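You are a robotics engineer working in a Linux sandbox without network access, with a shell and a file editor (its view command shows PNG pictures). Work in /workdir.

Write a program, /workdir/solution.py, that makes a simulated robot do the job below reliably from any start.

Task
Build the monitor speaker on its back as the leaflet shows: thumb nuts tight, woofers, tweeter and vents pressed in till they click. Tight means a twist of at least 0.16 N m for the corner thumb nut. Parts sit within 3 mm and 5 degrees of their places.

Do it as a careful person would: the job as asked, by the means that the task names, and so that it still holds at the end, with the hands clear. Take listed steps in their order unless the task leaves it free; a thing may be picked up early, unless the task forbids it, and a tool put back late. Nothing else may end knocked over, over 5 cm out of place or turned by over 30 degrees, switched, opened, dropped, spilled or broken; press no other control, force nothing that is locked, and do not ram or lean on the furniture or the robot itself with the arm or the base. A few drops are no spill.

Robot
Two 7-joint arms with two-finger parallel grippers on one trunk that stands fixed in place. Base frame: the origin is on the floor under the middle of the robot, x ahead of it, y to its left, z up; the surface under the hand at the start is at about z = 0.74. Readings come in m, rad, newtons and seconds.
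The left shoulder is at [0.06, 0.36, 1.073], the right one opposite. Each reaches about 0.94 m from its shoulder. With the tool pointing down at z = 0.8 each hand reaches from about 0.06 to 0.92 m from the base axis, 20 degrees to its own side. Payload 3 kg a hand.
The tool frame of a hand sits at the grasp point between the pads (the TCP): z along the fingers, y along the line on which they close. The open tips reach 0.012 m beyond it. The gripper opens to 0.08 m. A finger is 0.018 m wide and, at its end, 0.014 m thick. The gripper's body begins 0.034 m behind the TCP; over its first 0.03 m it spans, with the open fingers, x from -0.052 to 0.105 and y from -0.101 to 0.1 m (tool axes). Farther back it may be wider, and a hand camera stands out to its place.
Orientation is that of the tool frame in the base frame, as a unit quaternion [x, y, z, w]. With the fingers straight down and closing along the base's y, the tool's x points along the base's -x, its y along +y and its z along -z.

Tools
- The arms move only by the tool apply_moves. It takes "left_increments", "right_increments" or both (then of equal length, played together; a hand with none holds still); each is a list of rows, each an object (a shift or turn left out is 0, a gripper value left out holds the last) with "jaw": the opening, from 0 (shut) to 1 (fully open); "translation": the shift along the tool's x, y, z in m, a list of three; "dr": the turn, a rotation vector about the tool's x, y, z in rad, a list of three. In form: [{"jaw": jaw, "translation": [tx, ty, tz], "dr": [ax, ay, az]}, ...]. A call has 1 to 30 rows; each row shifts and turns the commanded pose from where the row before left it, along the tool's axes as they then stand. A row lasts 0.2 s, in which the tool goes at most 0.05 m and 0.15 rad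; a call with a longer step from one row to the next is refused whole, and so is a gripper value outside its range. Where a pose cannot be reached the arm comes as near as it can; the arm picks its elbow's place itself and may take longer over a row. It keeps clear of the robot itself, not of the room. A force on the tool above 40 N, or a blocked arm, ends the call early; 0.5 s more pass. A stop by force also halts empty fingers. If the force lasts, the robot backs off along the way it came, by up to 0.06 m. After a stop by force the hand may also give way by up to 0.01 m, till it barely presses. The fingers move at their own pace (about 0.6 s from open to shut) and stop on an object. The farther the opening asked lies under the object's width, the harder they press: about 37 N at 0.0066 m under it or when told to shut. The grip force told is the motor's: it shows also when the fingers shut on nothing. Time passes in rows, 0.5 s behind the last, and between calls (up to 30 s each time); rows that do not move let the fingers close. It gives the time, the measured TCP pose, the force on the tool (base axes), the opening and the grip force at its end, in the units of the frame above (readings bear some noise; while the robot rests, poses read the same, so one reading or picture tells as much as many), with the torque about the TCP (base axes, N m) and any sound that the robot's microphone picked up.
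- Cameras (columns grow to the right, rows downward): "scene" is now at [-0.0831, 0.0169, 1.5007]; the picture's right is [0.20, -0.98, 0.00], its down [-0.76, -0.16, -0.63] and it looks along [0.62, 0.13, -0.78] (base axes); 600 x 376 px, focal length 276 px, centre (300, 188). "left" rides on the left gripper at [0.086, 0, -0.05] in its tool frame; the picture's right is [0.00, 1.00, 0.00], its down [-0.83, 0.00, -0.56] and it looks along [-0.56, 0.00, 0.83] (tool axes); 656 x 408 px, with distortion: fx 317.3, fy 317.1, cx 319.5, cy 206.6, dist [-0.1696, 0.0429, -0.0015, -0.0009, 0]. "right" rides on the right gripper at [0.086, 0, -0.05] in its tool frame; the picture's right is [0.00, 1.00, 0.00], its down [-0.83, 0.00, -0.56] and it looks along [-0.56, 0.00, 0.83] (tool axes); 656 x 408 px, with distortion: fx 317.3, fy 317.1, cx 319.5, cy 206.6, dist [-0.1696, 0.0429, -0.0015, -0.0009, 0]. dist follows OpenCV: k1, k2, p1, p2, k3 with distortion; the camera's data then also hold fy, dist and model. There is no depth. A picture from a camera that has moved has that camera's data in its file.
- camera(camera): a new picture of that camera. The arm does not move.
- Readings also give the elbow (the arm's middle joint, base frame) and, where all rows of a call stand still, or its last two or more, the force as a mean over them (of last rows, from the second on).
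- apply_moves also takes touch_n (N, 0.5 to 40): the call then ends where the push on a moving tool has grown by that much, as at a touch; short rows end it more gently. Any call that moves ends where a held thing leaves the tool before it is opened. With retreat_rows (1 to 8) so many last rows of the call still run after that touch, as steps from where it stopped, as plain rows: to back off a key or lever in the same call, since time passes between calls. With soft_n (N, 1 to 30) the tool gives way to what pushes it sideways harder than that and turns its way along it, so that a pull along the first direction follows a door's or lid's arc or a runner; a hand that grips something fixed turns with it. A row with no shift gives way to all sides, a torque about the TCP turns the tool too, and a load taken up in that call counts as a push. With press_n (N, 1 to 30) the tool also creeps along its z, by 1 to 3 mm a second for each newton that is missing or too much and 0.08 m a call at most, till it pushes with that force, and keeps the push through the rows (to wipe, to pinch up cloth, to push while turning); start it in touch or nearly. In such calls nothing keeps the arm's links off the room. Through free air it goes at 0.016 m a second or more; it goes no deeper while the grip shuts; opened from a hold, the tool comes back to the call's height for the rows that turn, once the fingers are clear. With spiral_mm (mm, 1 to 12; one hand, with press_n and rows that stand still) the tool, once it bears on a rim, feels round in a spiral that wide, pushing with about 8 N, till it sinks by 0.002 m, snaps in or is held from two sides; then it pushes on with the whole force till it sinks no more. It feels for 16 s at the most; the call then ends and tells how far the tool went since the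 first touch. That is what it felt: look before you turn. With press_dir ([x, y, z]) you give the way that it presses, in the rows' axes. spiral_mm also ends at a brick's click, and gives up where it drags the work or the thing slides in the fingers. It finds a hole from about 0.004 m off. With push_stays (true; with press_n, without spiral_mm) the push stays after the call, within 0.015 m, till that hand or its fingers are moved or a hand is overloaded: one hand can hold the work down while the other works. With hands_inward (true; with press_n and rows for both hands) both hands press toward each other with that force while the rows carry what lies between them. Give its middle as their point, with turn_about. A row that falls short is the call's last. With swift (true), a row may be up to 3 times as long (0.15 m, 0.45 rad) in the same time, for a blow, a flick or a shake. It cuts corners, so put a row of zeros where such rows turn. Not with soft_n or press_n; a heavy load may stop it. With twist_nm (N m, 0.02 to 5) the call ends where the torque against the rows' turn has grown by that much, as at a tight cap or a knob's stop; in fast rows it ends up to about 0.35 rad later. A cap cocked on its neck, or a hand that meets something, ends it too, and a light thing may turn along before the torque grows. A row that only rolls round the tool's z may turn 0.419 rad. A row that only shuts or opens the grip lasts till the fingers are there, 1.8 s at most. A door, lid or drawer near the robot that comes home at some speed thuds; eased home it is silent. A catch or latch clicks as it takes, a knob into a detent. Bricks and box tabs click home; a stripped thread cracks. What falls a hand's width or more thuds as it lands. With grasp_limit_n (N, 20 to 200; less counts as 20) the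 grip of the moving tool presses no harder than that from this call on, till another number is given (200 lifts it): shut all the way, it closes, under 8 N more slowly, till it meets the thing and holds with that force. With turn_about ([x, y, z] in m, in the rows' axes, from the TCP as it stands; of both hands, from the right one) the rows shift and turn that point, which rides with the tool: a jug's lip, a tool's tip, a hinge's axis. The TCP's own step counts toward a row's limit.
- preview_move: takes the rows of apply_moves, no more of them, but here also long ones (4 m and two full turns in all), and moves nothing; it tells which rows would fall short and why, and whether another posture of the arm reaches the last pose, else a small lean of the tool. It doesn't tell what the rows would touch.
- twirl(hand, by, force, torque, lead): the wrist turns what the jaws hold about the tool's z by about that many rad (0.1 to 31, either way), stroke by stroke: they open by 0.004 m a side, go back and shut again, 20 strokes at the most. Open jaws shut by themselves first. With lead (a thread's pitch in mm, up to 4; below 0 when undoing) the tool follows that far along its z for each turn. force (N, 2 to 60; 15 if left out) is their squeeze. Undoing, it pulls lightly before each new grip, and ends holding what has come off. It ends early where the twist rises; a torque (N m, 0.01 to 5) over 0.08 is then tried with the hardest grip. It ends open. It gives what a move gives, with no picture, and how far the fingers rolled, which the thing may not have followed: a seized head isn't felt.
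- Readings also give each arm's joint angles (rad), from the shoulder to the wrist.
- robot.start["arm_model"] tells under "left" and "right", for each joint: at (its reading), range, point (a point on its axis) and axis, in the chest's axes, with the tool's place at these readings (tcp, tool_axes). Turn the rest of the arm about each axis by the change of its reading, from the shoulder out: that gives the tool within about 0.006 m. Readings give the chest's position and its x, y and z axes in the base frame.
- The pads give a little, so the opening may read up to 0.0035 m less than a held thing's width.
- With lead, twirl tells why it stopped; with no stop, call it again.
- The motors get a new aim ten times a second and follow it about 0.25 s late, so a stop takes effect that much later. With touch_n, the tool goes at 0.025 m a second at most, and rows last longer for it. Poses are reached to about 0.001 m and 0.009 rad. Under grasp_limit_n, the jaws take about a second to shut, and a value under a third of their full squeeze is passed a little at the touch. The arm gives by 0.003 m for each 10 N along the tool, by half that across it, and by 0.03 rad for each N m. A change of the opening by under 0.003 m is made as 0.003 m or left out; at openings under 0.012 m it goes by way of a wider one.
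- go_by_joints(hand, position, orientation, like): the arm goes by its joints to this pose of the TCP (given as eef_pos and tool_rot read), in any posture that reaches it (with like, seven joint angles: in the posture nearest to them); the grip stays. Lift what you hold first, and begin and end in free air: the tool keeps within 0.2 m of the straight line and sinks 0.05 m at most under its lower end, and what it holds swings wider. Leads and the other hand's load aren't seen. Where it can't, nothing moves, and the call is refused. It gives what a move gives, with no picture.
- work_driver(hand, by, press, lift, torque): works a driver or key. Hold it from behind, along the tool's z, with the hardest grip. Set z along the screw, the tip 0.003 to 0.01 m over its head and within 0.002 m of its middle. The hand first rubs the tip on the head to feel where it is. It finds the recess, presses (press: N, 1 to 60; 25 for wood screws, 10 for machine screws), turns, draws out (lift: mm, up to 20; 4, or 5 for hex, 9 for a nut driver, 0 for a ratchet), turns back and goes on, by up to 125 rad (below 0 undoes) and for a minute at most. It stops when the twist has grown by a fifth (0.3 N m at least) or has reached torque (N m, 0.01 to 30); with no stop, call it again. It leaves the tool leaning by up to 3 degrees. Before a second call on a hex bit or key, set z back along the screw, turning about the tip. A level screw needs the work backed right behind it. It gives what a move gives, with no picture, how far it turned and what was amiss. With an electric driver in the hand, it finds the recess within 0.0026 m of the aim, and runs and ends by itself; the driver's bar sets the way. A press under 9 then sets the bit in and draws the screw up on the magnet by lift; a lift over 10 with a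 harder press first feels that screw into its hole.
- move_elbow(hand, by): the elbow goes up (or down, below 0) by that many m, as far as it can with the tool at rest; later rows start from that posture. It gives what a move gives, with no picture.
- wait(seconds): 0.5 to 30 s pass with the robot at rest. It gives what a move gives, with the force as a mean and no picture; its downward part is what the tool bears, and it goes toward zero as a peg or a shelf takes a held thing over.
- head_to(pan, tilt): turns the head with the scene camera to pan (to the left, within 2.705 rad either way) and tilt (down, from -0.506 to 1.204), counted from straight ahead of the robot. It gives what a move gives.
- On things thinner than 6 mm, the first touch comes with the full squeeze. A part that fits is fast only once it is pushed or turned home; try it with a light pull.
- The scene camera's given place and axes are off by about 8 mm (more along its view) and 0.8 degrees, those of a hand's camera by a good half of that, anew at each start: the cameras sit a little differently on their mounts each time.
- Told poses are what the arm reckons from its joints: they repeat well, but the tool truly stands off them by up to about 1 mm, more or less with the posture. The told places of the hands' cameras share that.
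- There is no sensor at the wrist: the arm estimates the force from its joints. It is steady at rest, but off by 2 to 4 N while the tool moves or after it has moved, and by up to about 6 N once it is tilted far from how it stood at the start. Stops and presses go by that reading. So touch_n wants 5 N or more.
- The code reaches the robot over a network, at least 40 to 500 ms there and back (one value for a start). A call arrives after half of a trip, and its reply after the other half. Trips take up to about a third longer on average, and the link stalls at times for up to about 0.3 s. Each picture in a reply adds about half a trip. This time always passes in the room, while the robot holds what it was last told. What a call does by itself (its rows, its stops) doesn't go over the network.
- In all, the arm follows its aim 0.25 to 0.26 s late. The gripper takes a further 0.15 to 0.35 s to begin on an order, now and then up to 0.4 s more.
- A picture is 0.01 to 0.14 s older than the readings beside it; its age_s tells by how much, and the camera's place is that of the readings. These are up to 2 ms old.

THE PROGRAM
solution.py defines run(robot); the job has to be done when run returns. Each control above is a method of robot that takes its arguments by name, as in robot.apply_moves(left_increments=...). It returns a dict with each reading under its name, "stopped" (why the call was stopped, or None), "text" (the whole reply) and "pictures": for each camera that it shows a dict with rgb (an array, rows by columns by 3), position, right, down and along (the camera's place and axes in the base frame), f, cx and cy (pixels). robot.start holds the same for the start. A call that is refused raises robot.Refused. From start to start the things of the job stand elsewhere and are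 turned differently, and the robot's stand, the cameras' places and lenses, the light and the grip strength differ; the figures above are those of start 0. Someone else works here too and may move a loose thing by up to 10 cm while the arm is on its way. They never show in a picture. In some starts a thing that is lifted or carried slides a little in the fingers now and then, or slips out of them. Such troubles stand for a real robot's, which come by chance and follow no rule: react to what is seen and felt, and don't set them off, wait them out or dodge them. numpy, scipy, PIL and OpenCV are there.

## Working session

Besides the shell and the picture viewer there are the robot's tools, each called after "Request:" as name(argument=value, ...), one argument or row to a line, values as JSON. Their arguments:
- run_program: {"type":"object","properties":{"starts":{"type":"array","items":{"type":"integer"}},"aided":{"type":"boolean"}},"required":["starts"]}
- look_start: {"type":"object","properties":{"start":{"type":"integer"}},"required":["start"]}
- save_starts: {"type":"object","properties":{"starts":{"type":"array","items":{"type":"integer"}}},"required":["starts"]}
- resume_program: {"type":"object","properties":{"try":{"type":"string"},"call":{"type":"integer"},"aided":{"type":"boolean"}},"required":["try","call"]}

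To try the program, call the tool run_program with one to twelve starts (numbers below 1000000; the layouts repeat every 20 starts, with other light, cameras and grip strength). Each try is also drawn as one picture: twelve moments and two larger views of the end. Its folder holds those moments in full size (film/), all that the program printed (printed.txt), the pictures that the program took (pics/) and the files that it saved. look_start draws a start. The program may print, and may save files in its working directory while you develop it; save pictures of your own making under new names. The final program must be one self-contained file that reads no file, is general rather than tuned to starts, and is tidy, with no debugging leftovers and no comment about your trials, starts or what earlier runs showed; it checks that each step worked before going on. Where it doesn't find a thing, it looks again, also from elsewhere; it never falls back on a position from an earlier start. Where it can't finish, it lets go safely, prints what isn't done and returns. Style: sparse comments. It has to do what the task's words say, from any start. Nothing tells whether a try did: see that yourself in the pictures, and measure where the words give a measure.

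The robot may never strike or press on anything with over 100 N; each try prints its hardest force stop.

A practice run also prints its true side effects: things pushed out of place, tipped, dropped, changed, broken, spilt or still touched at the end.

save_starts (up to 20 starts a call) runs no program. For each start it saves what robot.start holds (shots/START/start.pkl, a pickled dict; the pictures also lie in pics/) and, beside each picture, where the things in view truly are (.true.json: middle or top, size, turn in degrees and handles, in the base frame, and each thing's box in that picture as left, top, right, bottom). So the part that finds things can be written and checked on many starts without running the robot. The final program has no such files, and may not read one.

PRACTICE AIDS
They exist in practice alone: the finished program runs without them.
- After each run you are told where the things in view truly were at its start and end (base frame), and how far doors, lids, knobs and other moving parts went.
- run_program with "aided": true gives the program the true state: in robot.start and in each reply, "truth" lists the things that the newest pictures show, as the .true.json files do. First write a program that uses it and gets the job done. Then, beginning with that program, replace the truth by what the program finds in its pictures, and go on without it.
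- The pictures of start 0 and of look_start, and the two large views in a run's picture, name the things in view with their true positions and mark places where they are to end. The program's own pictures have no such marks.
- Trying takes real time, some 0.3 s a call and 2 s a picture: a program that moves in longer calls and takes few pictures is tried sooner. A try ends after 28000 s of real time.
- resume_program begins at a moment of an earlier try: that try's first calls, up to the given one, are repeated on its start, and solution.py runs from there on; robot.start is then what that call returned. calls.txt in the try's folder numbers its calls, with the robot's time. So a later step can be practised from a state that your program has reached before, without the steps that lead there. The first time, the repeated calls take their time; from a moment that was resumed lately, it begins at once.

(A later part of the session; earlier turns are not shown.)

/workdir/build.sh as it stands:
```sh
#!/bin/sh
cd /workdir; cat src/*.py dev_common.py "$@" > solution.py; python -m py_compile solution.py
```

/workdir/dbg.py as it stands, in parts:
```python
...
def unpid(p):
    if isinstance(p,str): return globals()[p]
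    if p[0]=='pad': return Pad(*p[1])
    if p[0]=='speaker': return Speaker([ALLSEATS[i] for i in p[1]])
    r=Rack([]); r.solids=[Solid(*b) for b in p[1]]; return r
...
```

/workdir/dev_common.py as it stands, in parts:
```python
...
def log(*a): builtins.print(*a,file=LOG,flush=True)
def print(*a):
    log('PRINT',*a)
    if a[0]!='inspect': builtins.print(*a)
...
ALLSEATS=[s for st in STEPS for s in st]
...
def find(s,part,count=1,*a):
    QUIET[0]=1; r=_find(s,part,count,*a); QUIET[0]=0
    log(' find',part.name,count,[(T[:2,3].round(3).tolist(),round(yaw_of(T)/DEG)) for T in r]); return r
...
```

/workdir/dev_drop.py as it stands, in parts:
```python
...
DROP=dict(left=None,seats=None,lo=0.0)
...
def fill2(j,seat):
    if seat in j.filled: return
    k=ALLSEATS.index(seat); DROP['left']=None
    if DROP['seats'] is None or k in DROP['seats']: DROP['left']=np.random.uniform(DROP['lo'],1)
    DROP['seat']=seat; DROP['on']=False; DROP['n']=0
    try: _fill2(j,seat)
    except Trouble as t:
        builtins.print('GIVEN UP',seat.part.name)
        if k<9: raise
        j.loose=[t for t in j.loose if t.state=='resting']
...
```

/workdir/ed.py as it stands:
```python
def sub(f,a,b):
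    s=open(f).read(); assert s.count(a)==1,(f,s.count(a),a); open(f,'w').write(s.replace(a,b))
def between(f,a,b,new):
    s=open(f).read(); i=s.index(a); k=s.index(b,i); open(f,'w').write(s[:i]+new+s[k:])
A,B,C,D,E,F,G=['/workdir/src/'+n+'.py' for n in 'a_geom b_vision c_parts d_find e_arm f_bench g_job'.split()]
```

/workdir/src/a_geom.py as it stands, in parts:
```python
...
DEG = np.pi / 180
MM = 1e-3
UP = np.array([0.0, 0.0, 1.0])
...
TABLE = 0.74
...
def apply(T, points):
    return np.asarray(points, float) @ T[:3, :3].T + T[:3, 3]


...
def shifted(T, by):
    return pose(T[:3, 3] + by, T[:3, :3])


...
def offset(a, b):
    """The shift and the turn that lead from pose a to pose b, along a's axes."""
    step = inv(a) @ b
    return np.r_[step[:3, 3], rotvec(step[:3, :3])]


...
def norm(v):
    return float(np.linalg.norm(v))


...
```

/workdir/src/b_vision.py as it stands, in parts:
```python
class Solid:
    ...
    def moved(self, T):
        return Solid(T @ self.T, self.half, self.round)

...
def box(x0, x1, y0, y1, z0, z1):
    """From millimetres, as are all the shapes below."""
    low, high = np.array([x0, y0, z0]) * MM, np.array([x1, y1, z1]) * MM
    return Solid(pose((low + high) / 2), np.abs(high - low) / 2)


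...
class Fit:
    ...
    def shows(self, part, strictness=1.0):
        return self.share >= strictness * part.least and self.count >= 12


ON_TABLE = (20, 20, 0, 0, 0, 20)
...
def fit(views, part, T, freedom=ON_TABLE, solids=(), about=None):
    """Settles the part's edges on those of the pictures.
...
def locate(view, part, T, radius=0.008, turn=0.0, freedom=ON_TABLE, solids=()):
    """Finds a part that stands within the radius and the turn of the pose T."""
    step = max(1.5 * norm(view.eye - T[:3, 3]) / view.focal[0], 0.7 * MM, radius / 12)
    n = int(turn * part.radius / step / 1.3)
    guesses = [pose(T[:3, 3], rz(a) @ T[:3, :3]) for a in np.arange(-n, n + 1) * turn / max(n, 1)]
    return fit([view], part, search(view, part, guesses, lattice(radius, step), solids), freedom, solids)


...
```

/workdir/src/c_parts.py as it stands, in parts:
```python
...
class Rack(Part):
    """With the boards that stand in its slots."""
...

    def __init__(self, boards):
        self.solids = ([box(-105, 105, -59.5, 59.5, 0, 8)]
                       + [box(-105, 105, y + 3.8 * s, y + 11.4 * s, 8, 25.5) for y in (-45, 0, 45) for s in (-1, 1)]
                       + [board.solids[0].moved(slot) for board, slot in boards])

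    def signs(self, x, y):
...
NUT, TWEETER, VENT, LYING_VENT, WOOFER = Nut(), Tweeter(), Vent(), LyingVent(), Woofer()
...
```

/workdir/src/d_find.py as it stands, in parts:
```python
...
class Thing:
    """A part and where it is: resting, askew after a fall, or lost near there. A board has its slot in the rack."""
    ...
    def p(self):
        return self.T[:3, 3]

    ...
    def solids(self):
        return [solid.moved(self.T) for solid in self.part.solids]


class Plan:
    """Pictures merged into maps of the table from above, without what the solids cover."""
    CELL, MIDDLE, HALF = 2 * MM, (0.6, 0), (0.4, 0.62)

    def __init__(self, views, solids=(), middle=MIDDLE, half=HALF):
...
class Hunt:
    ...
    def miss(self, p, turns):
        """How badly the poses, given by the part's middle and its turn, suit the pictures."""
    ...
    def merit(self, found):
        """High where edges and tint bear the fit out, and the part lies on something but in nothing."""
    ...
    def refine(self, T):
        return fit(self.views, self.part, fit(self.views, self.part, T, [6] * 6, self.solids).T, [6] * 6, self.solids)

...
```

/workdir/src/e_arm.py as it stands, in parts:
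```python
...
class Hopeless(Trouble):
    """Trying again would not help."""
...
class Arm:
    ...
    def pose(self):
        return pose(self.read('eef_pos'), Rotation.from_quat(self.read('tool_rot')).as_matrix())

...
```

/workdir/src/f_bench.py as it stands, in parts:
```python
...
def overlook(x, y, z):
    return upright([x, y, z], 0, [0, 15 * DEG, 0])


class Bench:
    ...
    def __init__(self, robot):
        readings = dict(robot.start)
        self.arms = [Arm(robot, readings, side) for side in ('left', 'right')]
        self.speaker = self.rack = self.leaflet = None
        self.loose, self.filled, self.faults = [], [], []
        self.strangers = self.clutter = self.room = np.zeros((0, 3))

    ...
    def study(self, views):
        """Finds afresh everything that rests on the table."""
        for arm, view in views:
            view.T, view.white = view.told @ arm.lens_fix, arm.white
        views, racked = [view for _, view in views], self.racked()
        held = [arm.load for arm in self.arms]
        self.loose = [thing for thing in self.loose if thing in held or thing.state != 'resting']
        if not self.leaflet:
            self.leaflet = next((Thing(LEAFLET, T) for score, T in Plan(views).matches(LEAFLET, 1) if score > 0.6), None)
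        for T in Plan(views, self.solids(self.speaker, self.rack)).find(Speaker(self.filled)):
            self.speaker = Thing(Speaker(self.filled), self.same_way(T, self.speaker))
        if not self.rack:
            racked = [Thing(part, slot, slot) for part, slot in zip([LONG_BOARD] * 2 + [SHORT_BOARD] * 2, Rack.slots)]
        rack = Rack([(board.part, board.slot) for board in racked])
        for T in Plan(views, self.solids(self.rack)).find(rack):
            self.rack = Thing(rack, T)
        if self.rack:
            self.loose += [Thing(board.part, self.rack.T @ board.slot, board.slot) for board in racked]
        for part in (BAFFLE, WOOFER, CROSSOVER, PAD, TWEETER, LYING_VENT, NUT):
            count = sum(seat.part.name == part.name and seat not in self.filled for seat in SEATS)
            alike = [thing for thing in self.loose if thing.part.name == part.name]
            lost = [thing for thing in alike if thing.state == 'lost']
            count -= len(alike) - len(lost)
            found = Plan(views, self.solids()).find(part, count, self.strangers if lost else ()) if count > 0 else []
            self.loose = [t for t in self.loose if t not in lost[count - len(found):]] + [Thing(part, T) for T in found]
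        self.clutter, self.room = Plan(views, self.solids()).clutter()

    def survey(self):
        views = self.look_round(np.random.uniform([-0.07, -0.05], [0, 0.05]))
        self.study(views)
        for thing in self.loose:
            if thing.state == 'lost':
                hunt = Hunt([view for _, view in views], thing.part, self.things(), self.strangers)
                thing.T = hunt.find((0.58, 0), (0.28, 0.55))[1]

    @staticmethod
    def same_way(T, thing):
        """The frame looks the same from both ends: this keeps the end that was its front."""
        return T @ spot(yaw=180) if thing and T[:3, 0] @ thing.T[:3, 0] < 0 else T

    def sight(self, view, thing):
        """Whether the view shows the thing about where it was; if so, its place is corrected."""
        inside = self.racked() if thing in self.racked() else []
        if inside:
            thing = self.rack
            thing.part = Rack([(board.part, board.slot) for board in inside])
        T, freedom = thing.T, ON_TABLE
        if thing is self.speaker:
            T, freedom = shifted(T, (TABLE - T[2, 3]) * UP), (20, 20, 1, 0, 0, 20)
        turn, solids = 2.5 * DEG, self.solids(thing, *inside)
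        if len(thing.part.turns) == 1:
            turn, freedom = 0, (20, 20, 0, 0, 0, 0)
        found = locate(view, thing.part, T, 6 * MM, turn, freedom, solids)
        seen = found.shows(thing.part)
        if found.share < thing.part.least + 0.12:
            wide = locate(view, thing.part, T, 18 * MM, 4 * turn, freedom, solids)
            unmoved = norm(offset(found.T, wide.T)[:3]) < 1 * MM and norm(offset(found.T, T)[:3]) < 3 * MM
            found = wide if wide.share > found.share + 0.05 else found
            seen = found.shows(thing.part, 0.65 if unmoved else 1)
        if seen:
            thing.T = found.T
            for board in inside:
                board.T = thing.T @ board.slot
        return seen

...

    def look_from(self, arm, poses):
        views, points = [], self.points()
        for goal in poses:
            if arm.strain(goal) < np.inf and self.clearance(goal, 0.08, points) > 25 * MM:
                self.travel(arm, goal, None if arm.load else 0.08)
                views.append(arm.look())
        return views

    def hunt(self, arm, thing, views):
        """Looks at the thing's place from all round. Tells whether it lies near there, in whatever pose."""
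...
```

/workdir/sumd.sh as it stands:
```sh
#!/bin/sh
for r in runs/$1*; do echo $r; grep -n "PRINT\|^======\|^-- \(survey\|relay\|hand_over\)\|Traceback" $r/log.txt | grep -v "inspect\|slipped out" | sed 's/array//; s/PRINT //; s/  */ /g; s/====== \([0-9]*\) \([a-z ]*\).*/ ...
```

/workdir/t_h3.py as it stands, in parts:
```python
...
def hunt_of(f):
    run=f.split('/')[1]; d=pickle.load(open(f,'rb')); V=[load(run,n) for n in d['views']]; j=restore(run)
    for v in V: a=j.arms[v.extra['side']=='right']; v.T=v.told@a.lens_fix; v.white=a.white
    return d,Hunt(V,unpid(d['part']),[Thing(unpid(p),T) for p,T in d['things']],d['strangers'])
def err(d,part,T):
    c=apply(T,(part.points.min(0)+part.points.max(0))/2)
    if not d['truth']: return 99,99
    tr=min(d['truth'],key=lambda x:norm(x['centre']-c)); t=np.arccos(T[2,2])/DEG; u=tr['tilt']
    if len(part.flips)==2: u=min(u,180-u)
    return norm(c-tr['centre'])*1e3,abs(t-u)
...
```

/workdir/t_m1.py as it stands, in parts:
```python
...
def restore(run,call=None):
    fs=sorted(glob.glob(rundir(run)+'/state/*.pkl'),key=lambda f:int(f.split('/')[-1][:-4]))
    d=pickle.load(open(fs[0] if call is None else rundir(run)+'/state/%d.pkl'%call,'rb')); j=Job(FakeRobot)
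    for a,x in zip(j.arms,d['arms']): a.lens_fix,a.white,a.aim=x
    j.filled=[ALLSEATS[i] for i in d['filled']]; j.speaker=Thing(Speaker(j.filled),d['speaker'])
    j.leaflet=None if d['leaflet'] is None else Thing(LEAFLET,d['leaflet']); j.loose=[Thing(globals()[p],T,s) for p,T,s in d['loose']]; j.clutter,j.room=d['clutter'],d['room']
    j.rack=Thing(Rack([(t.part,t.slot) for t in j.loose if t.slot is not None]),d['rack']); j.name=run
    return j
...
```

```bash
cd /workdir && python - <<'E'
from ed import *
sub(C,'''    def __init__(self, boards):
        self.solids = ([box(-105, 105, -59.5, 59.5, 0, 8)]
                       + [box(-105, 105, y + 3.8 * s, y + 11.4 * s, 8, 25.5) for y in (-45, 0, 45) for s in (-1, 1)]
                       + [board.solids[0].moved(slot) for board, slot in boards])
''','''    def __init__(self, boards=()):
        self.solids = ([box(-105, 105, -59.5, 59.5, 0, 8)]
                       + [box(-105, 105, y + 3.8 * s, y + 11.4 * s, 8, 25.5) for y in (-45, 0, 45) for s in (-1, 1)]
                       + [board.part.solids[0].moved(board.slot) for board in boards])

    def pieces(self):
        return [(solid, self.tint) for solid in self.solids]
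''')
sub(F,'''        rack = Rack([(board.part, board.slot) for board in racked])
        for T in Plan(views, self.solids(self.rack)).find(rack):
            self.rack = Thing(rack, T)
''','''        for T in Plan(views, self.solids(self.rack)).find(Rack(racked)):
            self.rack = Thing(Rack(), T)
''')
between(F,'''    def sight(self, view, thing):''','''    def look_from(self''','''    def whole(self, thing):
        """The thing by which this one is found, its looks, and the boards that stand in it."""
        racked = self.racked()
        return (self.rack, Rack(racked), racked) if thing in racked else (thing, thing.part, [])

    def sight(self, view, thing):
        """Whether the view shows the thing about where it was; if so, its place is corrected."""
        thing, part, boards = self.whole(thing)
        T, turn, freedom, solids = thing.T, 2.5 * DEG, ON_TABLE, self.solids(thing, *boards)
        if thing is self.speaker:
            T, freedom = shifted(T, (TABLE - T[2, 3]) * UP), (20, 20, 1, 0, 0, 20)
        elif len(part.turns) == 1:
            turn, freedom = 0, (20, 20, 0, 0, 0, 0)
        found = locate(view, part, T, 6 * MM, turn, freedom, solids)
        seen = found.shows(part)
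        if found.share < part.least + 0.12:
            wide = locate(view, part, T, 18 * MM, 4 * turn, freedom, solids)
            unmoved = norm(offset(found.T, wide.T)[:3]) < 1 * MM and norm(offset(found.T, T)[:3]) < 3 * MM
            found = wide if wide.share > found.share + 0.05 else found
            seen = found.shows(part, 0.65 if unmoved else 1)
        if seen:
            thing.move(found.T, boards)
        return seen

    def look_for(self, arm, thing):
        """Seeks a thing that is not where it was: first round that place, then over the whole table."""
        thing.part = LYING_VENT if thing.part is VENT else thing.part
        thing, part, boards = self.whole(thing)
        (x, y), lost, found = thing.p[:2], thing.state == 'lost', []
        views = self.look_from(arm, [overlook(np.clip(x - 0.03, 0.36, 0.62), np.clip(y + side, -0.5, 0.5), 1.0)
                                     for side in (-0.06, 0.06)])
        if views and not isinstance(part, Board):
            plan = Plan(views, self.solids(thing, *boards), (x, y), [0.15 + part.radius] * 2)
            found = plan.find(part, 1, self.strangers if lost else ())
        if found and (not lost or fit(views, part, found[0], solids=self.solids(thing)).share > 0.8):
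            thing.move(self.same_way(found[0], thing) if thing is self.speaker else found[0], boards)
            thing.state = 'resting'
        elif not (thing in self.loose and self.hunt(arm, thing, views)):
            self.survey()

''')
sub(D,'''        return [solid.moved(self.T) for solid in self.part.solids]
''','''        return [solid.moved(self.T) for solid in self.part.solids]

    def move(self, T, boards):
        self.T = T
        for board in boards:
            board.T = T @ board.slot
''')
sub('t_m1.py',"Rack([(t.part,t.slot) for t in j.loose if t.slot is not None])","Rack()")
sub('t_h3.py',"[Thing(unpid(p),T) for p,T in d['things']]","[Thing(Rack() if p[0]=='rack' else unpid(p),T) for p,T in d['things']]")
E
sed -n '/def look_for/,/def hunt/p' src/f_bench.py | tail -12;  ./build.sh; N=2 OMP_NUM_THREADS=1 python t_h5.py 033_start121/{203,223} 033_start129/{262,283}
```

```text
        elif not (thing in self.loose and self.hunt(arm, thing, views)):
            self.survey()

    def look_from(self, arm, poses):
        views, points = [], self.points()
        for goal in poses:
            if arm.strain(goal) < np.inf and self.clearance(goal, 0.08, points) > 25 * MM:
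                self.travel(arm, goal, None if arm.load else 0.08)
                views.append(arm.look())
        return views

    def hunt(self, arm, thing, views):
033_121/203 long v6 0.55 e1,1 11s | 033_121/203 long v6 0.55 e1,1 12s | 033_121/223 long v8 0.12 e236,26 BAD 10s | 033_121/223 long v8 0.16 e244,65 BAD 10s
033_129/262 long v6 0.50 e2,2 12s | 033_129/262 long v6 0.50 e2,2 12s | 033_129/283 long v8 0.28 e63,45 BAD 11s | 033_129/283 long v8 0.17 e170,54 BAD 10s
```

```bash
cd /workdir && python - <<'E'
from ed import *
sub(F,'''                thing.T = hunt.find((0.58, 0), (0.28, 0.55))[1]
''','''                merit, T = hunt.find((0.58, 0), (0.28, 0.55))
                thing.T = T if merit > 0.18 else thing.T
''')
sub('dev_drop.py',"k=ALLSEATS.index(seat); DROP['left']=None","k=ALLSEATS.index(seat); DROP['left']=None\n    if k>DROP.get('last',99): raise Hopeless('end of test')")
E
cat > dev_r.py <<'E'
DROP.update(seats=[3,4,5,6,7],lo=0.15,last=7)
E
./build.sh dev_drop.py dev_r.py
```

```text
(no output)
```

Request:
run_program(
  starts=[121,129,124,126],
  aided=true,
)

```text
start 121: the program ran to its end; ended at 1551 s after 608 calls; force stops 0; side effects: none; picture: runs/034_start121/film.png
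truly, at the start (base frame, m): speaker frame middle [0.623, 0.116, 0.792], turned -92.0 degrees; crossover board middle [0.49, -0.04, 0.75], turned -168.0 degrees; damping pad middle [0.409, 0.466, 0.755], turned -172.0 degrees; damping pad middle [0.414, 0.367, 0.755], turned -94.0 degrees; long side board middle [0.567, 0.388, 0.783], turned -66.0 degrees; long side board middle [0.609, 0.406, 0.783], turned -66.0 degrees; short side board middle [0.503, 0.423, 0.783], turned -66.0 degrees; short side board middle [0.549, 0.317, 0.783], turned -66.0 degrees; front baffle middle [0.457, 0.13, 0.758], turned -90.0 degrees; corner thumb nut middle [0.412, -0.183, 0.747], turned -137.0 degrees; corner thumb nut middle [0.45, -0.295, 0.747], turned -77.0 degrees; corner thumb nut middle [0.384, -0.118, 0.747], turned -84.0 degrees; corner thumb nut middle [0.452, -0.113, 0.747], turned 20.0 degrees; tweeter middle [0.736, -0.18, 0.752], turned 55.0 degrees; bass vent middle [0.663, -0.229, 0.751], turned -112.0 degrees; bass vent middle [0.567, -0.236, 0.751], turned -135.0 degrees
truly, at the end (base frame, m): speaker frame middle [0.623, 0.116, 0.792], turned -92.0 degrees; crossover board middle [0.623, 0.115, 0.764], turned 88.0 degrees; damping pad middle [0.622, 0.052, 0.769], turned 88.0 degrees; damping pad middle [0.624, 0.178, 0.769], turned -91.0 degrees; long side board middle [0.574, 0.117, 0.789], turned -92.0 degrees; long side board middle [0.672, 0.113, 0.789], turned -92.0 degrees; short side board middle [0.627, 0.219, 0.789], turned -2.0 degrees; short side board middle [0.619, 0.012, 0.789], turned 178.0 degrees; front baffle middle [0.457, 0.13, 0.758], turned -90.0 degrees; corner thumb nut middle [0.412, -0.183, 0.747], turned -137.0 degrees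; corner thumb nut middle [0.45, -0.295, 0.747], turned -77.0 degrees; corner thumb nut middle [0.384, -0.118, 0.747], turned -84.0 degrees; corner thumb nut middle [0.452, -0.113, 0.747], turned 20.0 degrees; tweeter middle [0.736, -0.18, 0.752], turned 55.0 degrees; bass vent middle [0.663, -0.229, 0.751], turned -112.0 degrees; bass vent middle [0.567, -0.236, 0.751], turned -135.0 degrees
GIVEN UP short side board

start 129: the program ran to its end; ended at 717 s after 342 calls; force stops 0; side effects: none; picture: runs/034_start129/film.png
truly, at the start (base frame, m): speaker frame middle [0.612, 0.069, 0.792], turned -87.0 degrees; crossover board middle [0.654, -0.215, 0.75], turned 80.0 degrees; damping pad middle [0.547, 0.435, 0.755], turned -177.0 degrees; damping pad middle [0.499, 0.353, 0.755], turned 116.0 degrees; long side board middle [0.703, 0.32, 0.783], turned -105.0 degrees; long side board middle [0.747, 0.309, 0.783], turned -105.0 degrees; short side board middle [0.674, 0.388, 0.783], turned -105.0 degrees; short side board middle [0.645, 0.276, 0.783], turned -105.0 degrees; front baffle middle [0.442, 0.112, 0.758], turned -96.0 degrees; corner thumb nut middle [0.458, -0.141, 0.747], turned -96.0 degrees; corner thumb nut middle [0.731, -0.323, 0.747], turned 116.0 degrees; corner thumb nut middle [0.375, -0.12, 0.747], turned 51.0 degrees; corner thumb nut middle [0.671, -0.091, 0.747], turned 127.0 degrees; tweeter middle [0.736, -0.089, 0.752], turned -37.0 degrees; bass vent middle [0.398, -0.192, 0.751], turned 3.0 degrees; bass vent middle [0.656, -0.318, 0.751], turned -140.0 degrees
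truly, at the end (base frame, m): speaker frame middle [0.612, 0.069, 0.792], turned -87.0 degrees; crossover board middle [0.612, 0.069, 0.764], turned 93.0 degrees; damping pad middle [0.617, 0.006, 0.769], turned -87.0 degrees; damping pad middle [0.61, 0.131, 0.769], turned 93.0 degrees; long side board middle [0.661, 0.071, 0.789], turned -87.0 degrees; long side board middle [0.564, 0.065, 0.789], turned -87.0 degrees; short side board middle [0.5, -0.076, 0.783], turned 0.0 degrees; short side board middle [0.644, 0.276, 0.783], turned -105.0 degrees; front baffle middle [0.442, 0.112, 0.758], turned -96.0 degrees; corner thumb nut middle [0.458, -0.141, 0.747], turned -96.0 degrees; corner thumb nut middle [0.731, -0.323, 0.747], turned 116.0 degrees; corner thumb nut middle [0.375, -0.12, 0.747], turned 51.0 degrees; corner thumb nut middle [0.671, -0.091, 0.747], turned 127.0 degrees; tweeter middle [0.736, -0.089, 0.752], turned -37.0 degrees; bass vent middle [0.398, -0.192, 0.751], turned 3.0 degrees; bass vent middle [0.656, -0.318, 0.751], turned -140.0 degrees
GIVEN UP short side board

start 124: the program ran to its end; ended at 813 s after 359 calls; force stops 0; side effects: none; picture: runs/034_start124/film.png
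truly, at the start (base frame, m): speaker frame middle [0.628, 0.034, 0.792], turned 173.0 degrees; crossover board middle [0.444, -0.211, 0.75], turned -2.0 degrees; damping pad middle [0.698, 0.254, 0.755], turned -166.0 degrees; damping pad middle [0.386, 0.202, 0.755], turned -65.0 degrees; long side board middle [0.565, 0.299, 0.783], turned -94.0 degrees; long side board middle [0.61, 0.297, 0.783], turned -94.0 degrees; short side board middle [0.524, 0.36, 0.783], turned -94.0 degrees; short side board middle [0.516, 0.244, 0.783], turned -94.0 degrees; front baffle middle [0.393, 0.009, 0.758], turned -84.0 degrees; corner thumb nut middle [0.642, -0.368, 0.747], turned 44.0 degrees; corner thumb nut middle [0.732, -0.308, 0.747], turned -84.0 degrees; corner thumb nut middle [0.352, -0.346, 0.747], turned -133.0 degrees; corner thumb nut middle [0.432, -0.353, 0.747], turned 158.0 degrees; tweeter middle [0.369, -0.274, 0.752], turned -126.0 degrees; bass vent middle [0.327, -0.192, 0.751], turned -156.0 degrees; bass vent middle [0.504, -0.089, 0.751], turned -58.0 degrees
truly, at the end (base frame, m): speaker frame middle [0.628, 0.034, 0.792], turned 173.0 degrees; crossover board middle [0.628, 0.034, 0.764], turned 173.0 degrees; damping pad middle [0.693, 0.026, 0.772], turned -7.0 degrees; damping pad middle [0.566, 0.043, 0.769], turned -7.0 degrees; long side board middle [0.661, 0.27, 0.743], turned -95.0 degrees; long side board middle [0.621, -0.015, 0.789], turned -7.0 degrees; short side board middle [0.524, 0.36, 0.783], turned -94.0 degrees; short side board middle [0.516, 0.244, 0.783], turned -94.0 degrees; front baffle middle [0.393, 0.009, 0.758], turned -84.0 degrees; corner thumb nut middle [0.642, -0.368, 0.747], turned 44.0 degrees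; corner thumb nut middle [0.732, -0.308, 0.747], turned -84.0 degrees; corner thumb nut middle [0.352, -0.346, 0.747], turned -133.0 degrees; corner thumb nut middle [0.432, -0.353, 0.747], turned 158.0 degrees; tweeter middle [0.369, -0.274, 0.752], turned -126.0 degrees; bass vent middle [0.327, -0.192, 0.751], turned -156.0 degrees; bass vent middle [0.502, -0.09, 0.751], turned -121.0 degrees
GIVEN UP long side board

start 126: the program ran to its end; ended at 420 s after 186 calls; force stops 0; side effects: none; picture: runs/034_start126/film.png
truly, at the start (base frame, m): speaker frame middle [0.556, 0.059, 0.792], turned -90.0 degrees; crossover board middle [0.358, -0.164, 0.75], turned 95.0 degrees; damping pad middle [0.46, 0.377, 0.755], turned -57.0 degrees; damping pad middle [0.473, 0.27, 0.755], turned -41.0 degrees; long side board middle [0.61, 0.325, 0.783], turned -80.0 degrees; long side board middle [0.655, 0.333, 0.783], turned -80.0 degrees; short side board middle [0.555, 0.374, 0.783], turned -80.0 degrees; short side board middle [0.577, 0.26, 0.783], turned -80.0 degrees; front baffle middle [0.407, 0.08, 0.758], turned -90.0 degrees; corner thumb nut middle [0.645, -0.352, 0.747], turned 28.0 degrees; corner thumb nut middle [0.505, -0.127, 0.747], turned 14.0 degrees; corner thumb nut middle [0.588, -0.163, 0.747], turned -13.0 degrees; corner thumb nut middle [0.437, -0.368, 0.747], turned -107.0 degrees; tweeter middle [0.757, -0.129, 0.752], turned -128.0 degrees; bass vent middle [0.388, -0.075, 0.751], turned -15.0 degrees; bass vent middle [0.666, -0.188, 0.751], turned 119.0 degrees
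truly, at the end (base frame, m): speaker frame middle [0.556, 0.059, 0.792], turned -90.0 degrees; crossover board middle [0.556, 0.06, 0.764], turned 90.0 degrees; damping pad middle [0.556, 0.121, 0.769], turned -90.0 degrees; damping pad middle [0.557, -0.005, 0.769], turned -90.0 degrees; long side board middle [0.61, 0.327, 0.783], turned -79.0 degrees; long side board middle [0.613, 0.23, 0.783], turned -74.0 degrees; short side board middle [0.555, 0.374, 0.783], turned -80.0 degrees; short side board middle [0.577, 0.26, 0.783], turned -80.0 degrees; front baffle middle [0.407, 0.08, 0.758], turned -90.0 degrees; corner thumb nut middle [0.645, -0.352, 0.747], turned 28.0 degrees; corner thumb nut middle [0.505, -0.127, 0.747], turned 14.0 degrees; corner thumb nut middle [0.588, -0.163, 0.747], turned -13.0 degrees; corner thumb nut middle [0.437, -0.368, 0.747], turned -107.0 degrees; tweeter middle [0.757, -0.129, 0.752], turned -128.0 degrees; bass vent middle [0.388, -0.075, 0.751], turned -15.0 degrees; bass vent middle [0.666, -0.188, 0.751], turned 119.0 degrees
GIVEN UP long side board
```

```bash
cd /workdir; ./sumd.sh 034 | cut -c1-700 | grep -v "crossover\|damping"
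```

```text
runs/034_start121
@112 long side board ;drop;#138 v6 0.82 [668. 146. 792.] tilt 7 (([-2., -1., -0.]), 7)
@161 long side board ;drop;#185 v6 0.56 [567. 386. 782.] tilt 1 (([-1., -0., -1.]), 0)
@210 short side board ;drop;#235 v6 0.65 [552. 261. 765.] tilt 70 (([-2., -1., -1.]), 70);hand_over;short side board: the fingers missed the short side board;#284 v6 0.82 [ 462. -231. 774.] tilt 0 (([-0., 0., -1.]), 0)
@312 short side board ;drop;#344 v6 0.36 [626. 218. 788.] tilt 0 (([-1., -1., -1.]), 0);survey;#362 v8 0.22 [621. 208. 798.] tilt 30 (([ -6., -11., 9.]), 0);#378 v6 0.37 [624. 218. 788.] tilt 0 (([-3., -1., -1.]), 0);survey;#398 v8 0.29 [644. 217. 789.] tilt 0 (([17., -2., 0.]), 0);#412 v6 0.34 [624. 218. 788.] tilt 0 (([-3., -1., -1.]), 0);survey;#430 v8 0.26 [627. 218. 789.] tilt 1 (([-0., -1., -0.]), 0);#444 v6 0.36 [625. 219. 788.] tilt 0 (([-2., -0., -1.]), 0);survey;#466 v8 0.27 [621. 216. 795.] tilt 11 (([-6., -3., 6.]), 0);#480 v6 0.36 [627. 218. 788.] tilt 0 (([-0., -1., -1.]), 0);survey;#498 v8 0.20 [626. 219. 793.] tilt 85 (([-1., 0., 4.]), 0);#513 v6 0.35 [624. 218. 788.] tilt 0 
runs/034_start124
@119 long side board ;drop;#156 v6 0.69 [625. -15. 789.] tilt 0 (([ 3., -0., -0.]), 0)
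@183 long side board ;drop;#210 v6 0.71 [661. 270. 742.] tilt 89 (([-0., -0., -1.]), 90);relay;#222 v6 0.39 [665. 270. 763.] tilt 55 (([ 4., -0., 20.]), 90);survey;#240 v8 0.24 [649. 242. 770.] tilt 48 (([-12., -28., 27.]), 90);#255 v6 0.74 [660. 270. 742.] tilt 90 (([-1., -0., -1.]), 90);relay;#267 v6 0.40 [678. 270. 776.] tilt 25 (([17., -0., 33.]), 90);long side board: the fingers missed the long side board;#288 v6 0.77 [661. 270. 742.] tilt 89 (([-0., -0., -1.]), 90);relay;#300 v6 0.39 [666. 270. 771.] tilt 47 (([ 5., 0., 28.]), 90);survey;#319 v8 0.28 [629. 262. 790.] tilt 68 (([-32., -8., 47.]), 90);#332 v6 0.71 [661. 270. 742.] tilt 89 (([-0., -0., -1.]), 90);relay;#344 v6 0.47 [661. 
runs/034_start126
@120 long side board ;drop;#147 v6 0.67 [613. 231. 782.] tilt 4 (([-0., 1., -1.]), 4);relay;#159 v6 0.71 [612. 230. 782.] tilt 4 (([-1., 0., -1.]), 4);relay;#171 v6 0.72 [612. 231. 782.] tilt 4 (([-1., 1., -1.]), 4);relay;#183 v6 0.72 [612. 231. 782.] tilt 4 (([-1., 1., -1.]), 4);relay;long side board: no long side board was found within reach;stopped: no long side board was found within reach;NOT DONE;
runs/034_start129
@117 long side board ;drop;#139 v6 0.54 [703. 321. 782.] tilt 2 (([ 0., -1., -1.]), 0)
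@165 long side board ;drop;#198 v6 0.42 [563. 64. 789.] tilt 0 (([ 0., -1., -0.]), 0)
@226 short side board ;drop;#251 v6 0.70 [511. 211. 765.] tilt 89 (([-1., -1., -1.]), 90);hand_over;hand_over;short side board: the left arm did not get where it was sent;#301 v6 0.72 [500. -76. 782.] tilt 90 (([ 0., -0., -1.]), 90);relay;#313 v6 0.68 [501. -76. 783.] tilt 90 (([ 1., 0., -0.]), 90);relay;#325 v6 0.65 [501. -76. 782.] tilt 90 (([ 1., -0., -1.]), 90);relay;#337 v6 0.74 [501. -76. 783.] tilt 90 (([ 1., -0., -0.]), 90);relay;short side board: no short side board was found within reach;stopped: no short side board was found within reach;NOT DONE;
```

```bash
cd /workdir && cat t_h6.py cut.sh; ./cut.sh 034_start121 236 262 | cut -c1-170; echo; ./cut.sh 034_start129 252 292 | cut -c1-170
```

```text
from t_h3 import *
import time
def scene(a):
    r,n=a.split('/'); d=pickle.load(open(rundir(r)+'/hunts/%s.pkl'%n,'rb')); j=restore(r)
    T=[Thing(unpid(p),T) for p,T in d['things']]; j.speaker,j.rack=T[:2]; j.filled=j.speaker.part.filled; j.loose=T[3:]; j.leaflet=T[2]
    t=Thing(unpid(d['part']),d['T']); t.state='askew'; j.loose.append(t); return j,t
if __name__=='__main__':
  for a in sys.argv[1:]:
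    j,t=scene(a); t0=time.time(); W=j.ways_out(t); print(a,t.part.name,len(W),'%.1fs'%(time.time()-t0))
    for c,arm,g in W[:4]: print('   %.1f'%c,arm.side,'w%.0f'%(g.width*1e3),(g.T[:3,3]*1e3).round(),'grip lean %.0f slant %.0f tool tilt %.0f'%(tilt_of(g.T)/DEG,g.slant/DEG,tilt_of(g.on(t.T))/DEG))
#!/bin/sh
# cut.sh run from to
sed -n "$2,$3p" runs/*$1/log.txt | sed 's/stops so far[^|]*|\?//; s/; the commanded pose.*//; s/(the readings are from after the stop)//; s/  */ /g' | cut -c1-${4:-170}
 #170 384s l x5 touch=8 [566. 388.2 812.9] -66.3 [-0. 0. 1.] g24.4 0N m0.10 J-0.0,0.0 
 #171 386s l x1 grasp=200 [565.9 388.3 812.9] -66.3 [-1. -0. 1.] g5.6 33N m0.12 J-0.0,0.0 
 #172 388s l x3 [564.9 388. 842.6] -66.3 [-1. -1. -1.] g5.6 33N m-0.18 J-0.0,0.0 
-- approach left 
PRINT drop
 #173 apply_moves TROUBLE the long side board slipped out of the fingers [566.4 388. 930. ] 
PRINT long side board: the long side board slipped out of the fingers
-- look_for left long side board
 #174 394s l x11 [535.8 327.2 999.9] 0.3 [-0. -2. 0.] g80.0 0N m-0.27 J0.0,0.0 
 #176 396s l x3 [534.9 447.7 999.7] 0.2 [-0. -1. 1.] g80.0 0N m-0.28 J-0.1,-0.0 
-- hunt left long side board 
 #178 399s l x8 [526. 343.1 999.5] 48.2 [-1. 0. -1.] g80.0 0N m-0.14 J0.0,0.0 
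 #180 402s l x9 [510.2 409.5 999.5] -22.1 [-2. -1. -1.] g80.0 0N m-0.01 J-0.1,-0.0 
 #182 406s l x9 [567.6 447.3 999.9] -92.1 [ 1. -1. -1.] g80.0 0N m-0.23 J-0.2,-0.0 
 #184 409s l x9 [622.2 405.5 999.7] -162.1 [-2. -1. 2.] g80.0 0N m-0.10 J-0.2,0.0 
PRINT hunt #185 long side board 6 merit 0.56 [567. 386. 782.] tilt 1 (array([-1., -0., -1.]), 0)
-- retrieve long side board 
-- pick left long side board 
 #186 425s l x13 [563.5 385.5 929.8] -66.2 [-1. -1. 2.] g23.8 0N m-0.03 J-0.2,0.0 
 #187 426s l x1 touch=12 [563.7 385.1 926.7] -66.3 [-2. -1. 2.] g23.8 0N m-0.18 J-0.2,0.0 
 #188 431s l x3 touch=12 [565.6 386.4 832. ] -66.3 [-0. -1. 0.] g23.8 0N m-0.13 J-0.2,0.1 
 #189 432s l x1 [565.6 386.4 832. ] -66.3 [ 0. -1. 0.] g23.8 0N m-0.13 J-0.2,0.1 
 #190 433s l x1 [567.1 385.3 831.8] -66.2 [-2. -2. 0.] g23.8 0N m-0.15 J-0.2,0.1 
 #191 434s l x1 [567. 385.4 832. ] -66.2 [-2. -1. -0.] g23.8 0N m-0.13 J-0.2,0.1 
 #192 436s l x5 touch=8 [566.5 385.8 812.1] -66.2 [-2. -1. 2.] g23.8 0N m-0.05 J-0.2,0.2 
 #193 438s l x1 grasp=200 [566.5 385.8 812.2] -66.2 [-2. -1. 2.] g5.4 33N m-0.07 J-0.2,0.2 
 #194 439s l x3 [566.3 385.3 842.1] -66.2 [ 0. -1. 0.] g5.4 33N m-0.34 J-0.2,0.1 

 #167 325s l x2 [660.5 70.4 929.4] -86.9 [ 0. -0. -0.] g16.5 0N m0.01 J0.3,-0.2 
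 #168 326s l x6 [746.7 309.2 929.3] -104.7 [ 2. -2. -0.] g24.5 0N m0.12 J0.3,-0.2 
 #169 327s l x1 touch=12 [746.2 309.7 927.3] -104.5 [ 1. -0. -1.] g24.5 0N m0.13 J0.3,-0.2 
 loc 41 board rack [-0.46 -0.28 0. ] [ 0. 0. -0.] 0.82 n403
 #171 332s l x3 touch=12 [746. 308.9 832.5] -104.5 [ 2. -1. -0.] g24.5 0N m0.18 J0.3,-0.2 
 #172 333s l x1 [746. 309. 832.6] -105.0 [ 1. -1. -1.] g24.5 0N m0.17 J0.3,-0.2 
 #173 334s l x1 [745.9 309. 832.5] -105.0 [ 1. -1. -1.] g24.5 0N m0.17 J0.3,-0.2 
 #174 334s l x1 [747.1 308.4 833.6] -104.7 [ 1. -1. 0.] g24.5 0N m0.10 J0.3,-0.2 
 #175 336s l x5 touch=8 [746.7 308.6 812.8] -104.6 [ 1. -1. 2.] g24.5 0N m0.15 J0.2,-0.3 
 #176 337s l x1 grasp=200 [746.6 308.6 812.8] -104.7 [ 1. -1. 2.] g5.5 35N m0.13 J0.2,-0.3 
 #177 338s l x3 [746.4 308.2 842.8] -104.5 [-0. -0. -2.] g5.5 35N m0.04 J0.3,-0.2 
-- approach left 
 #178 339s l x2 [745.7 309. 930. ] -104.5 [ 1. -1. 0.] g5.5 35N m0.03 J0.3,-0.2 
 #179 341s l x7 [563.3 64.1 928.7] -86.7 [ 1. -0. 1.] g5.5 35N m0.11 J0.4,-0.2 
 loc 42 speaker frame [ 0.21 -0.95 -1.42] [0. 0. 0.12] 0.69 n154
 #181 346s r x16 [397.3 -47.3 967.3] 33.2 [ 1. -2. 0.] g79.8 0N m0.25 J0.5,0.1 
 #182 347s r move_elbow by=0.3 [397.4 -47.5 967.4] 33.2 [ 1. -2. 0.] g79.8 0N m0.25 J0.5,0.1 
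-- watch left 
 loc 43 speaker frame [ 2.52 2.96 -0.03] [0. 0. 0.43] 0.68 n413
 held 43 long side board [-1.2 -0.1 1.2] [ 0. -0.3 -0.1] 0.65 n153
 -> [111.05 110.94] [ -0.7 48.5 125. ] [ 0.1 -0.5 -179.9]
PRINT drop
 #184 apply_moves TROUBLE the long side board slipped out of the fingers [563. 64.8 895.8] 
PRINT long side board: the long side board slipped out of the fingers
-- look_for left long side board
 #185 355s r x16 [ 299.7 -601.2 1049.1] -0.1 [ 0. 1. -2.] g79.8 0N m0.08 J-0.3,-0.2 
 #186 355s l x1 [563.8 64.7 930. ] -86.8 [ 2. 1. -0.] g12.5 0N m0.04 J0.4,-0.2 
 #187 358s l x13 [534.3 3.3 999.8] 0.2 [ 0. 0. -3.] g80.0 0N m0.02 J0.3,0.1 
 #189 360s l x3 [ 534.1 123.5 1000.4] 0.0 [ 0. -2. 1.] g80.0 0N m0.02 J0.2,0.1 
-- hunt left long side board 
 #191 361s l x4 [ 505.4 47.5 1000.1] 14.6 [0. 3. 2.] g80.0 0N m0.11 J0.3,-0.0 
 #193 364s l x9 [ 530.2 112.7 1000.4] -55.5 [ 0. -2. 1.] g80.0 0N m0.19 J0.2,-0.0 
 #195 366s l x9 [598.8 112.4 999.7] -125.7 [-1. -0. 2.] g80.0 0N m0.05 J0.3,-0.1 
 #197 369s l x9 [621.6 47.1 999.6] 164.5 [-0. 0. 2.] g80.0 0N m-0.06 J0.4,-0.2 
PRINT hunt #198 long side board 6 merit 0.42 [563. 64. 789.] tilt 0 (array([ 0., -1., -0.]), 0)
-- retrieve long side board 
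-- pick right long side board 
 #199 386s l x25 [ 300.8 599.6 1051.6] 0.0 [ 1. -2. 1.] g80.0 0N m0.01 J0.0,0.0 
 #200 390s r x17 [565.1 61.9 930.9] 92.8 [-1. -0. -1.] g23.5 0N m0.04 J0.3,-0.2 
 #201 394s r x3 touch=12 [564.7 61. 835.7] 92.8 [-1. -1. 1.] g23.5 0N m0.22 J0.2,-0.2 
 #202 395s r x1 [564.7 63.1 836.7] 92.8 [-0. -2. -1.] g23.5 0N m0.18 J0.2,-0.2 
```

```bash
cd /workdir && cat > cc.sh <<'E'
#!/bin/sh
# cc.sh run fromcall tocall
awk -v a=$2 -v b=$3 '{ if (match($0,/^  #[0-9]+/)) n=substr($0,4,RLENGTH-3)+0; if (n>=a && n<=b) print }' runs/*$1/log.txt | sed 's/stops so far[^|]*|\?//; s/; the commanded pose.*//; s/(the readings are from after the stop)//; s/ [0-9]*s \([lr]\) / \1 /; s/ m-\?[0-9.]* J/ J/; s/\.[0-9]\([] ]\)/\1/g; s/\.\([] ]\)/\1/g; s/  */ /g' | cut -c1-${4:-150}
E
chmod +x cc.sh; ./cc.sh 034_start121 236 262; echo; ./cc.sh 034_start129 252 290 | grep -v " x1 \["; python t_h6.py 034_start124/210 034_start126/147 034_start129/301
```

```text
 #236 l x24 [521 260 930] 7 [-1 0 0] g80 0N J-0.3,-0 
 #237 l x2 touch=12 [521 261 872] 7 [-2 1 2] g80 0N J-0.3,0 
 #238 l x3 touch=12 [521 261 777] 7 [-2 -2 1] g80 0N J-0.2,0 
 #239 l x1 [521 260 777] 7 [-2 -1 1] g80 0N J-0.2,0 
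 #240 l x1 [522 260 776] 7 [-2 -0 2] g80 0N J-0.2,0 
 #241 l x5 touch=8 [522 261 756] 7 [-2 -1 1] g80 0N J-0.2,0 
 #242 l x1 grasp=200 [525 257 769] 6 [-4 -8 30] g13 33N J-0.1,0 
 #243 l x3 [522 261 786] 7 [ 0 -0 -1] g12 33N J-0.2,0 
-- hand_over left 
 #244 l x4 [522 261 929] 7 [-0 -1 -3] g12 33N J-0.3,0 
 #245 l x17 [458 23 944] -83 [-2 -2 -2] g11 33N J-0.1,1 
 #246 r x13 [ 444 -64 1050] 20 [-2 -0 -2] g40 0N J0.5,1 
 #247 r move_elbow by=0 [ 444 -64 1050] 20 [-2 -0 -2] g40 0N J0.5,1 
 #248 r x1 touch=10 [ 443 -39 1014] 20 [-2 -3 -0] g40 0N J0.6,1 
 held 60 short side board [-0 1 -9] [ 0 -0 -0] 0.49 n62
 #250 r x1 touch=8 [ 444 -31 1003] 20 [-1 -2 -3] g40 0N J0.6,1 stopped in row 1: TOUCH
 #251 r x1 touch=9 [441 -22 996] 20 [-1 -4 -1] g40 0N J0.6,1 
 #252 r x1 grasp=200 [441 -22 996] 21 [ 0 -2 -1] g0 26N J0.6,1 
 #253 r x1 [441 -22 996] 21 [ 0 -3 -1] g40 0N J0.6,1 
 #254 r x3 [ 442 -52 1036] 21 [-1 -0 -5] g40 0N J0.5,1 
PRINT short side board: the fingers missed the short side board
-- set_down left 
 #255 r x13 [ 300 -599 1050] -0 [-2 -1 -0] g40 0N J-0.0,-0 
 #256 l x10 [ 482 -196 925] -119 [-2 1 0] g5 33N J-0.2,0 
 #257 l x1 touch=9 [ 479 -199 929] -119 [-0 -2 0] g5 33N J-0.2,0 
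 #258 l x4 touch=12 [ 479 -199 788] -119 [-1 1 1] g5 33N J-0.1,0 
 #259 l x1 touch=12 [ 479 -199 780] -119 [-1 0 -1] g5 33N J-0.1,0 
 #260 l x1 [ 479 -199 780] -119 [-1 0 -1] g5 33N J-0.1,0 
 #261 l x1 [ 480 -199 780] -119 [-1 0 -1] g5 33N J-0.1,0 
 #262 l x5 touch=7 [ 479 -200 775 ] -120 [ 0 -1 0] g5 33N J-0.1,0 stopped in row 4: TOUCH

 #252 l x26 [527 213 929] -2 [ 1 -1 1] g79 0N J-0.4,-0 
 #253 l x2 touch=12 [527 213 880] -2 [0 2 2] g79 0N J-0.5,0 
 #254 l x3 touch=12 [526 211 785] -2 [0 1 3] g79 0N J-0.1,0 
 #255 l x4 touch=8 [527 210 765] -2 [0 1 2] g79 0N J-0.1,0 
 #256 l x1 grasp=200 [527 210 765] -2 [0 1 2] g68 36N J-0.1,0 
 #257 l x2 [526 210 795] -2 [ 0 -1 -1] g68 35N J-0.1,0 
-- hand_over left 
 #258 l x3 [526 211 929] -2 [ 1 -1 -0] g68 35N J-0.6,-0 
 #259 l move_elbow by=0 [526 211 929] -2 [-0 -1 -0] g68 35N J-0.6,-0 
 #260 l x18 [449 9 963] -90 [ 2 -0 1] g68 35N J-0.5,1 
 #261 r x13 [ 449 -63 1019] -0 [-2 -2 0] g40 0N J-0.0,1 
 #262 r x1 touch=10 [449 -28 992] -0 [-0 -2 1] g40 0N J0.0,1 
 held 62 short side board [-3 -3 0] [-1 0 -2] 0.78 n51
 #264 r x1 touch=8 [447 -12 979] 1 [ 0 -2 1] g40 0N J0.1,1 
 #265 r x1 grasp=200 [447 -12 979] 2 [ 0 -2 1] g5 35N J0.1,1 
 #267 l x3 [449 48 993] -90 [ 2 -1 1] g79 0N J-0.5,1 
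 #268 l x18 [ 301 601 1049] -0 [ 2 -3 2] g79 0N J-0.4,-0 
-- hand_over right 
 #269 r x11 [466 -20 973] -49 [-1 -1 -1] g5 36N J-0.0,0 
 #270 l x16 [ 401 56 1016] -50 [-1 0 0] g23 0N J-0.7,0 
 #271 l move_elbow by=0 [ 401 56 1016 ] -50 [ 0 -0 0] g23 0N J-0.5,-0 
 #272 l x2 touch=10 [422 32 984] -50 [0 0 3] g23 0N J-0.9,-0 
 held 63 short side board [1 0 0] [ 0 -4 0] 0.82 n87
 #274 l x1 touch=8 [430 23 969] -50 [0 0 2] g23 0N J-0.3,-0 
 #275 l x1 touch=9 [430 22 969] -50 [1 1 1] g23 0N J-0.1,-0 
 #276 l x3 [ 406 51 1001] -50 [ 2 -1 1] g23 0N J-0.2,-0 
PRINT short side board: the left arm did not get where it was sent
-- set_down right 
 #277 l x16 [ 298 599 1049] 0 [ 3 -1 -0] g23 0N J-0.9,-0 
 #278 l move_elbow by=0 [ 298 599 1049] 0 [0 1 1] g23 0N J-0.2,-0 
 #279 r x24 [500 -80 942] 89 [-2 -0 -0] g5 35N J0.1,-0 
 #280 r x3 touch=12 [500 -80 851] 89 [-2 -0 1] g5 35N J0.1,-0 
 #281 r x1 touch=12 [501 -80 844] 89 [-2 -0 0] g5 35N J0.1,-0 
 #285 r x5 touch=7 [500 -80 826] 89 [-2 -1 -0] g5 35N J0.1,-0 stopped in row 5: TOUCH
 #286 r x1 touch=7 [500 -79 826] 90 [-1 0 -0] g5 34N J0.1,-0 stopped in row 1: TOUCH
 #288 r x3 [500 -79 866] 90 [-0 -0 -3] g16 0N J0.1,-0 
-- look_for right short side board
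 #289 r x2 [499 -80 929] 90 [-1 -0 -2] g16 0N J0.1,-0 
 #290 r x14 [ 470 -105 999] -0 [-0 -1 -1] g80 0N J0.1,0 
034_start124/210 long side board 0 0.1s
034_start126/147 long side board 0 0.0s
034_start129/301 short side board 200 0.6s
   3.8 right w70 [-15.  -0.  35.] grip lean 90 slant 0 tool tilt 0
   3.9 left w70 [-15.  -0.  35.] grip lean 90 slant 0 tool tilt 0
   3.9 left w70 [-15.  -0.  35.] grip lean 90 slant 0 tool tilt 0
   4.0 right w70 [-15.  -0.  35.] grip lean 90 slant 0 tool tilt 0
```

```bash
cd /workdir && cat > t_h7.py <<'E'
from t_h3 import *
for f in sorted(glob.glob('runs/034*/hunts/*.pkl'),key=lambda f:(f.split('/')[1],int(f.split('/')[-1][:-4]))):
    d,h=hunt_of(f)
    if not len(d['likely']) or (f.split('/')[1][-3:]=='121' and int(f.split('/')[-1][:-4])>420) or (f.split('/')[1][-3:] in('124','126','129') and int(f.split('/')[-1][:-4])>260): continue
    F=[h.refine(T) for T in d['likely']]; o=[]
    for G in (F[:-21],F[-21:]):
        b=max(G,key=h.merit); miss=h.miss(apply(b.T,[h.middle]),Rotation.from_matrix(b.T[None,:3,:3]))[0]
        o.append('m%.2f s%.2f n%d miss%.2f e%.0f'%(h.merit(b),b.share,b.count,miss,err(d,h.part,b.T)[0]))
    print(f.split('/')[1][-3:],f.split('/')[-1][:-4],h.part.name[:5],' | '.join(o))
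E
python t_h7.py
```

```text
121 138 long  m0.07 s0.18 n214 miss0.29 e34 | m0.07 s0.19 n134 miss0.51 e46
121 185 long  m0.03 s0.24 n196 miss0.70 e96 | m0.56 s0.90 n923 miss0.35 e1
121 235 short m0.02 s0.22 n82 miss0.68 e256 | m0.07 s0.18 n110 miss0.25 e22
121 284 short m0.15 s0.70 n238 miss0.50 e287 | m0.19 s0.71 n30 miss0.36 e127
121 344 short m0.35 s0.90 n401 miss0.14 e1 | m0.09 s0.25 n159 miss0.57 e188
121 378 short m0.37 s0.93 n413 miss0.14 e1 | m0.04 s0.17 n107 miss0.68 e133
121 412 short m0.34 s0.87 n382 miss0.13 e2 | m0.08 s0.25 n143 miss0.62 e136
124 156 long  m0.53 s0.92 n1045 miss0.08 e0 | m0.15 s0.37 n153 miss0.49 e58
124 210 long  m0.04 s0.35 n384 miss0.77 e98 | m0.19 s0.42 n444 miss0.52 e104
124 222 long  m0.14 s0.62 n678 miss0.72 e101 | m0.28 s0.55 n520 miss0.46 e111
124 255 long  m0.07 s0.40 n430 miss0.77 e97 | m0.25 s0.48 n454 miss0.42 e120
126 147 long  m0.02 s0.22 n221 miss0.82 e171 | m0.05 s0.18 n160 miss0.62 e47
126 159 long  m0.05 s0.24 n222 miss0.75 e197 | m0.06 s0.20 n190 miss0.60 e50
126 171 long  m0.04 s0.29 n254 miss0.76 e203 | m0.04 s0.22 n219 miss0.58 e45
126 183 long  m0.04 s0.21 n194 miss0.76 e201 | m0.04 s0.21 n209 miss0.59 e45
129 139 long  m0.04 s0.27 n155 miss0.69 e290 | m0.54 s0.86 n873 miss0.34 e1
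129 198 long  m0.42 s0.92 n1041 miss0.06 e1 | m0.16 s0.37 n177 miss0.48 e205
129 251 short m0.04 s0.30 n121 miss0.66 e266 | m0.21 s0.51 n163 miss0.47 e56
```

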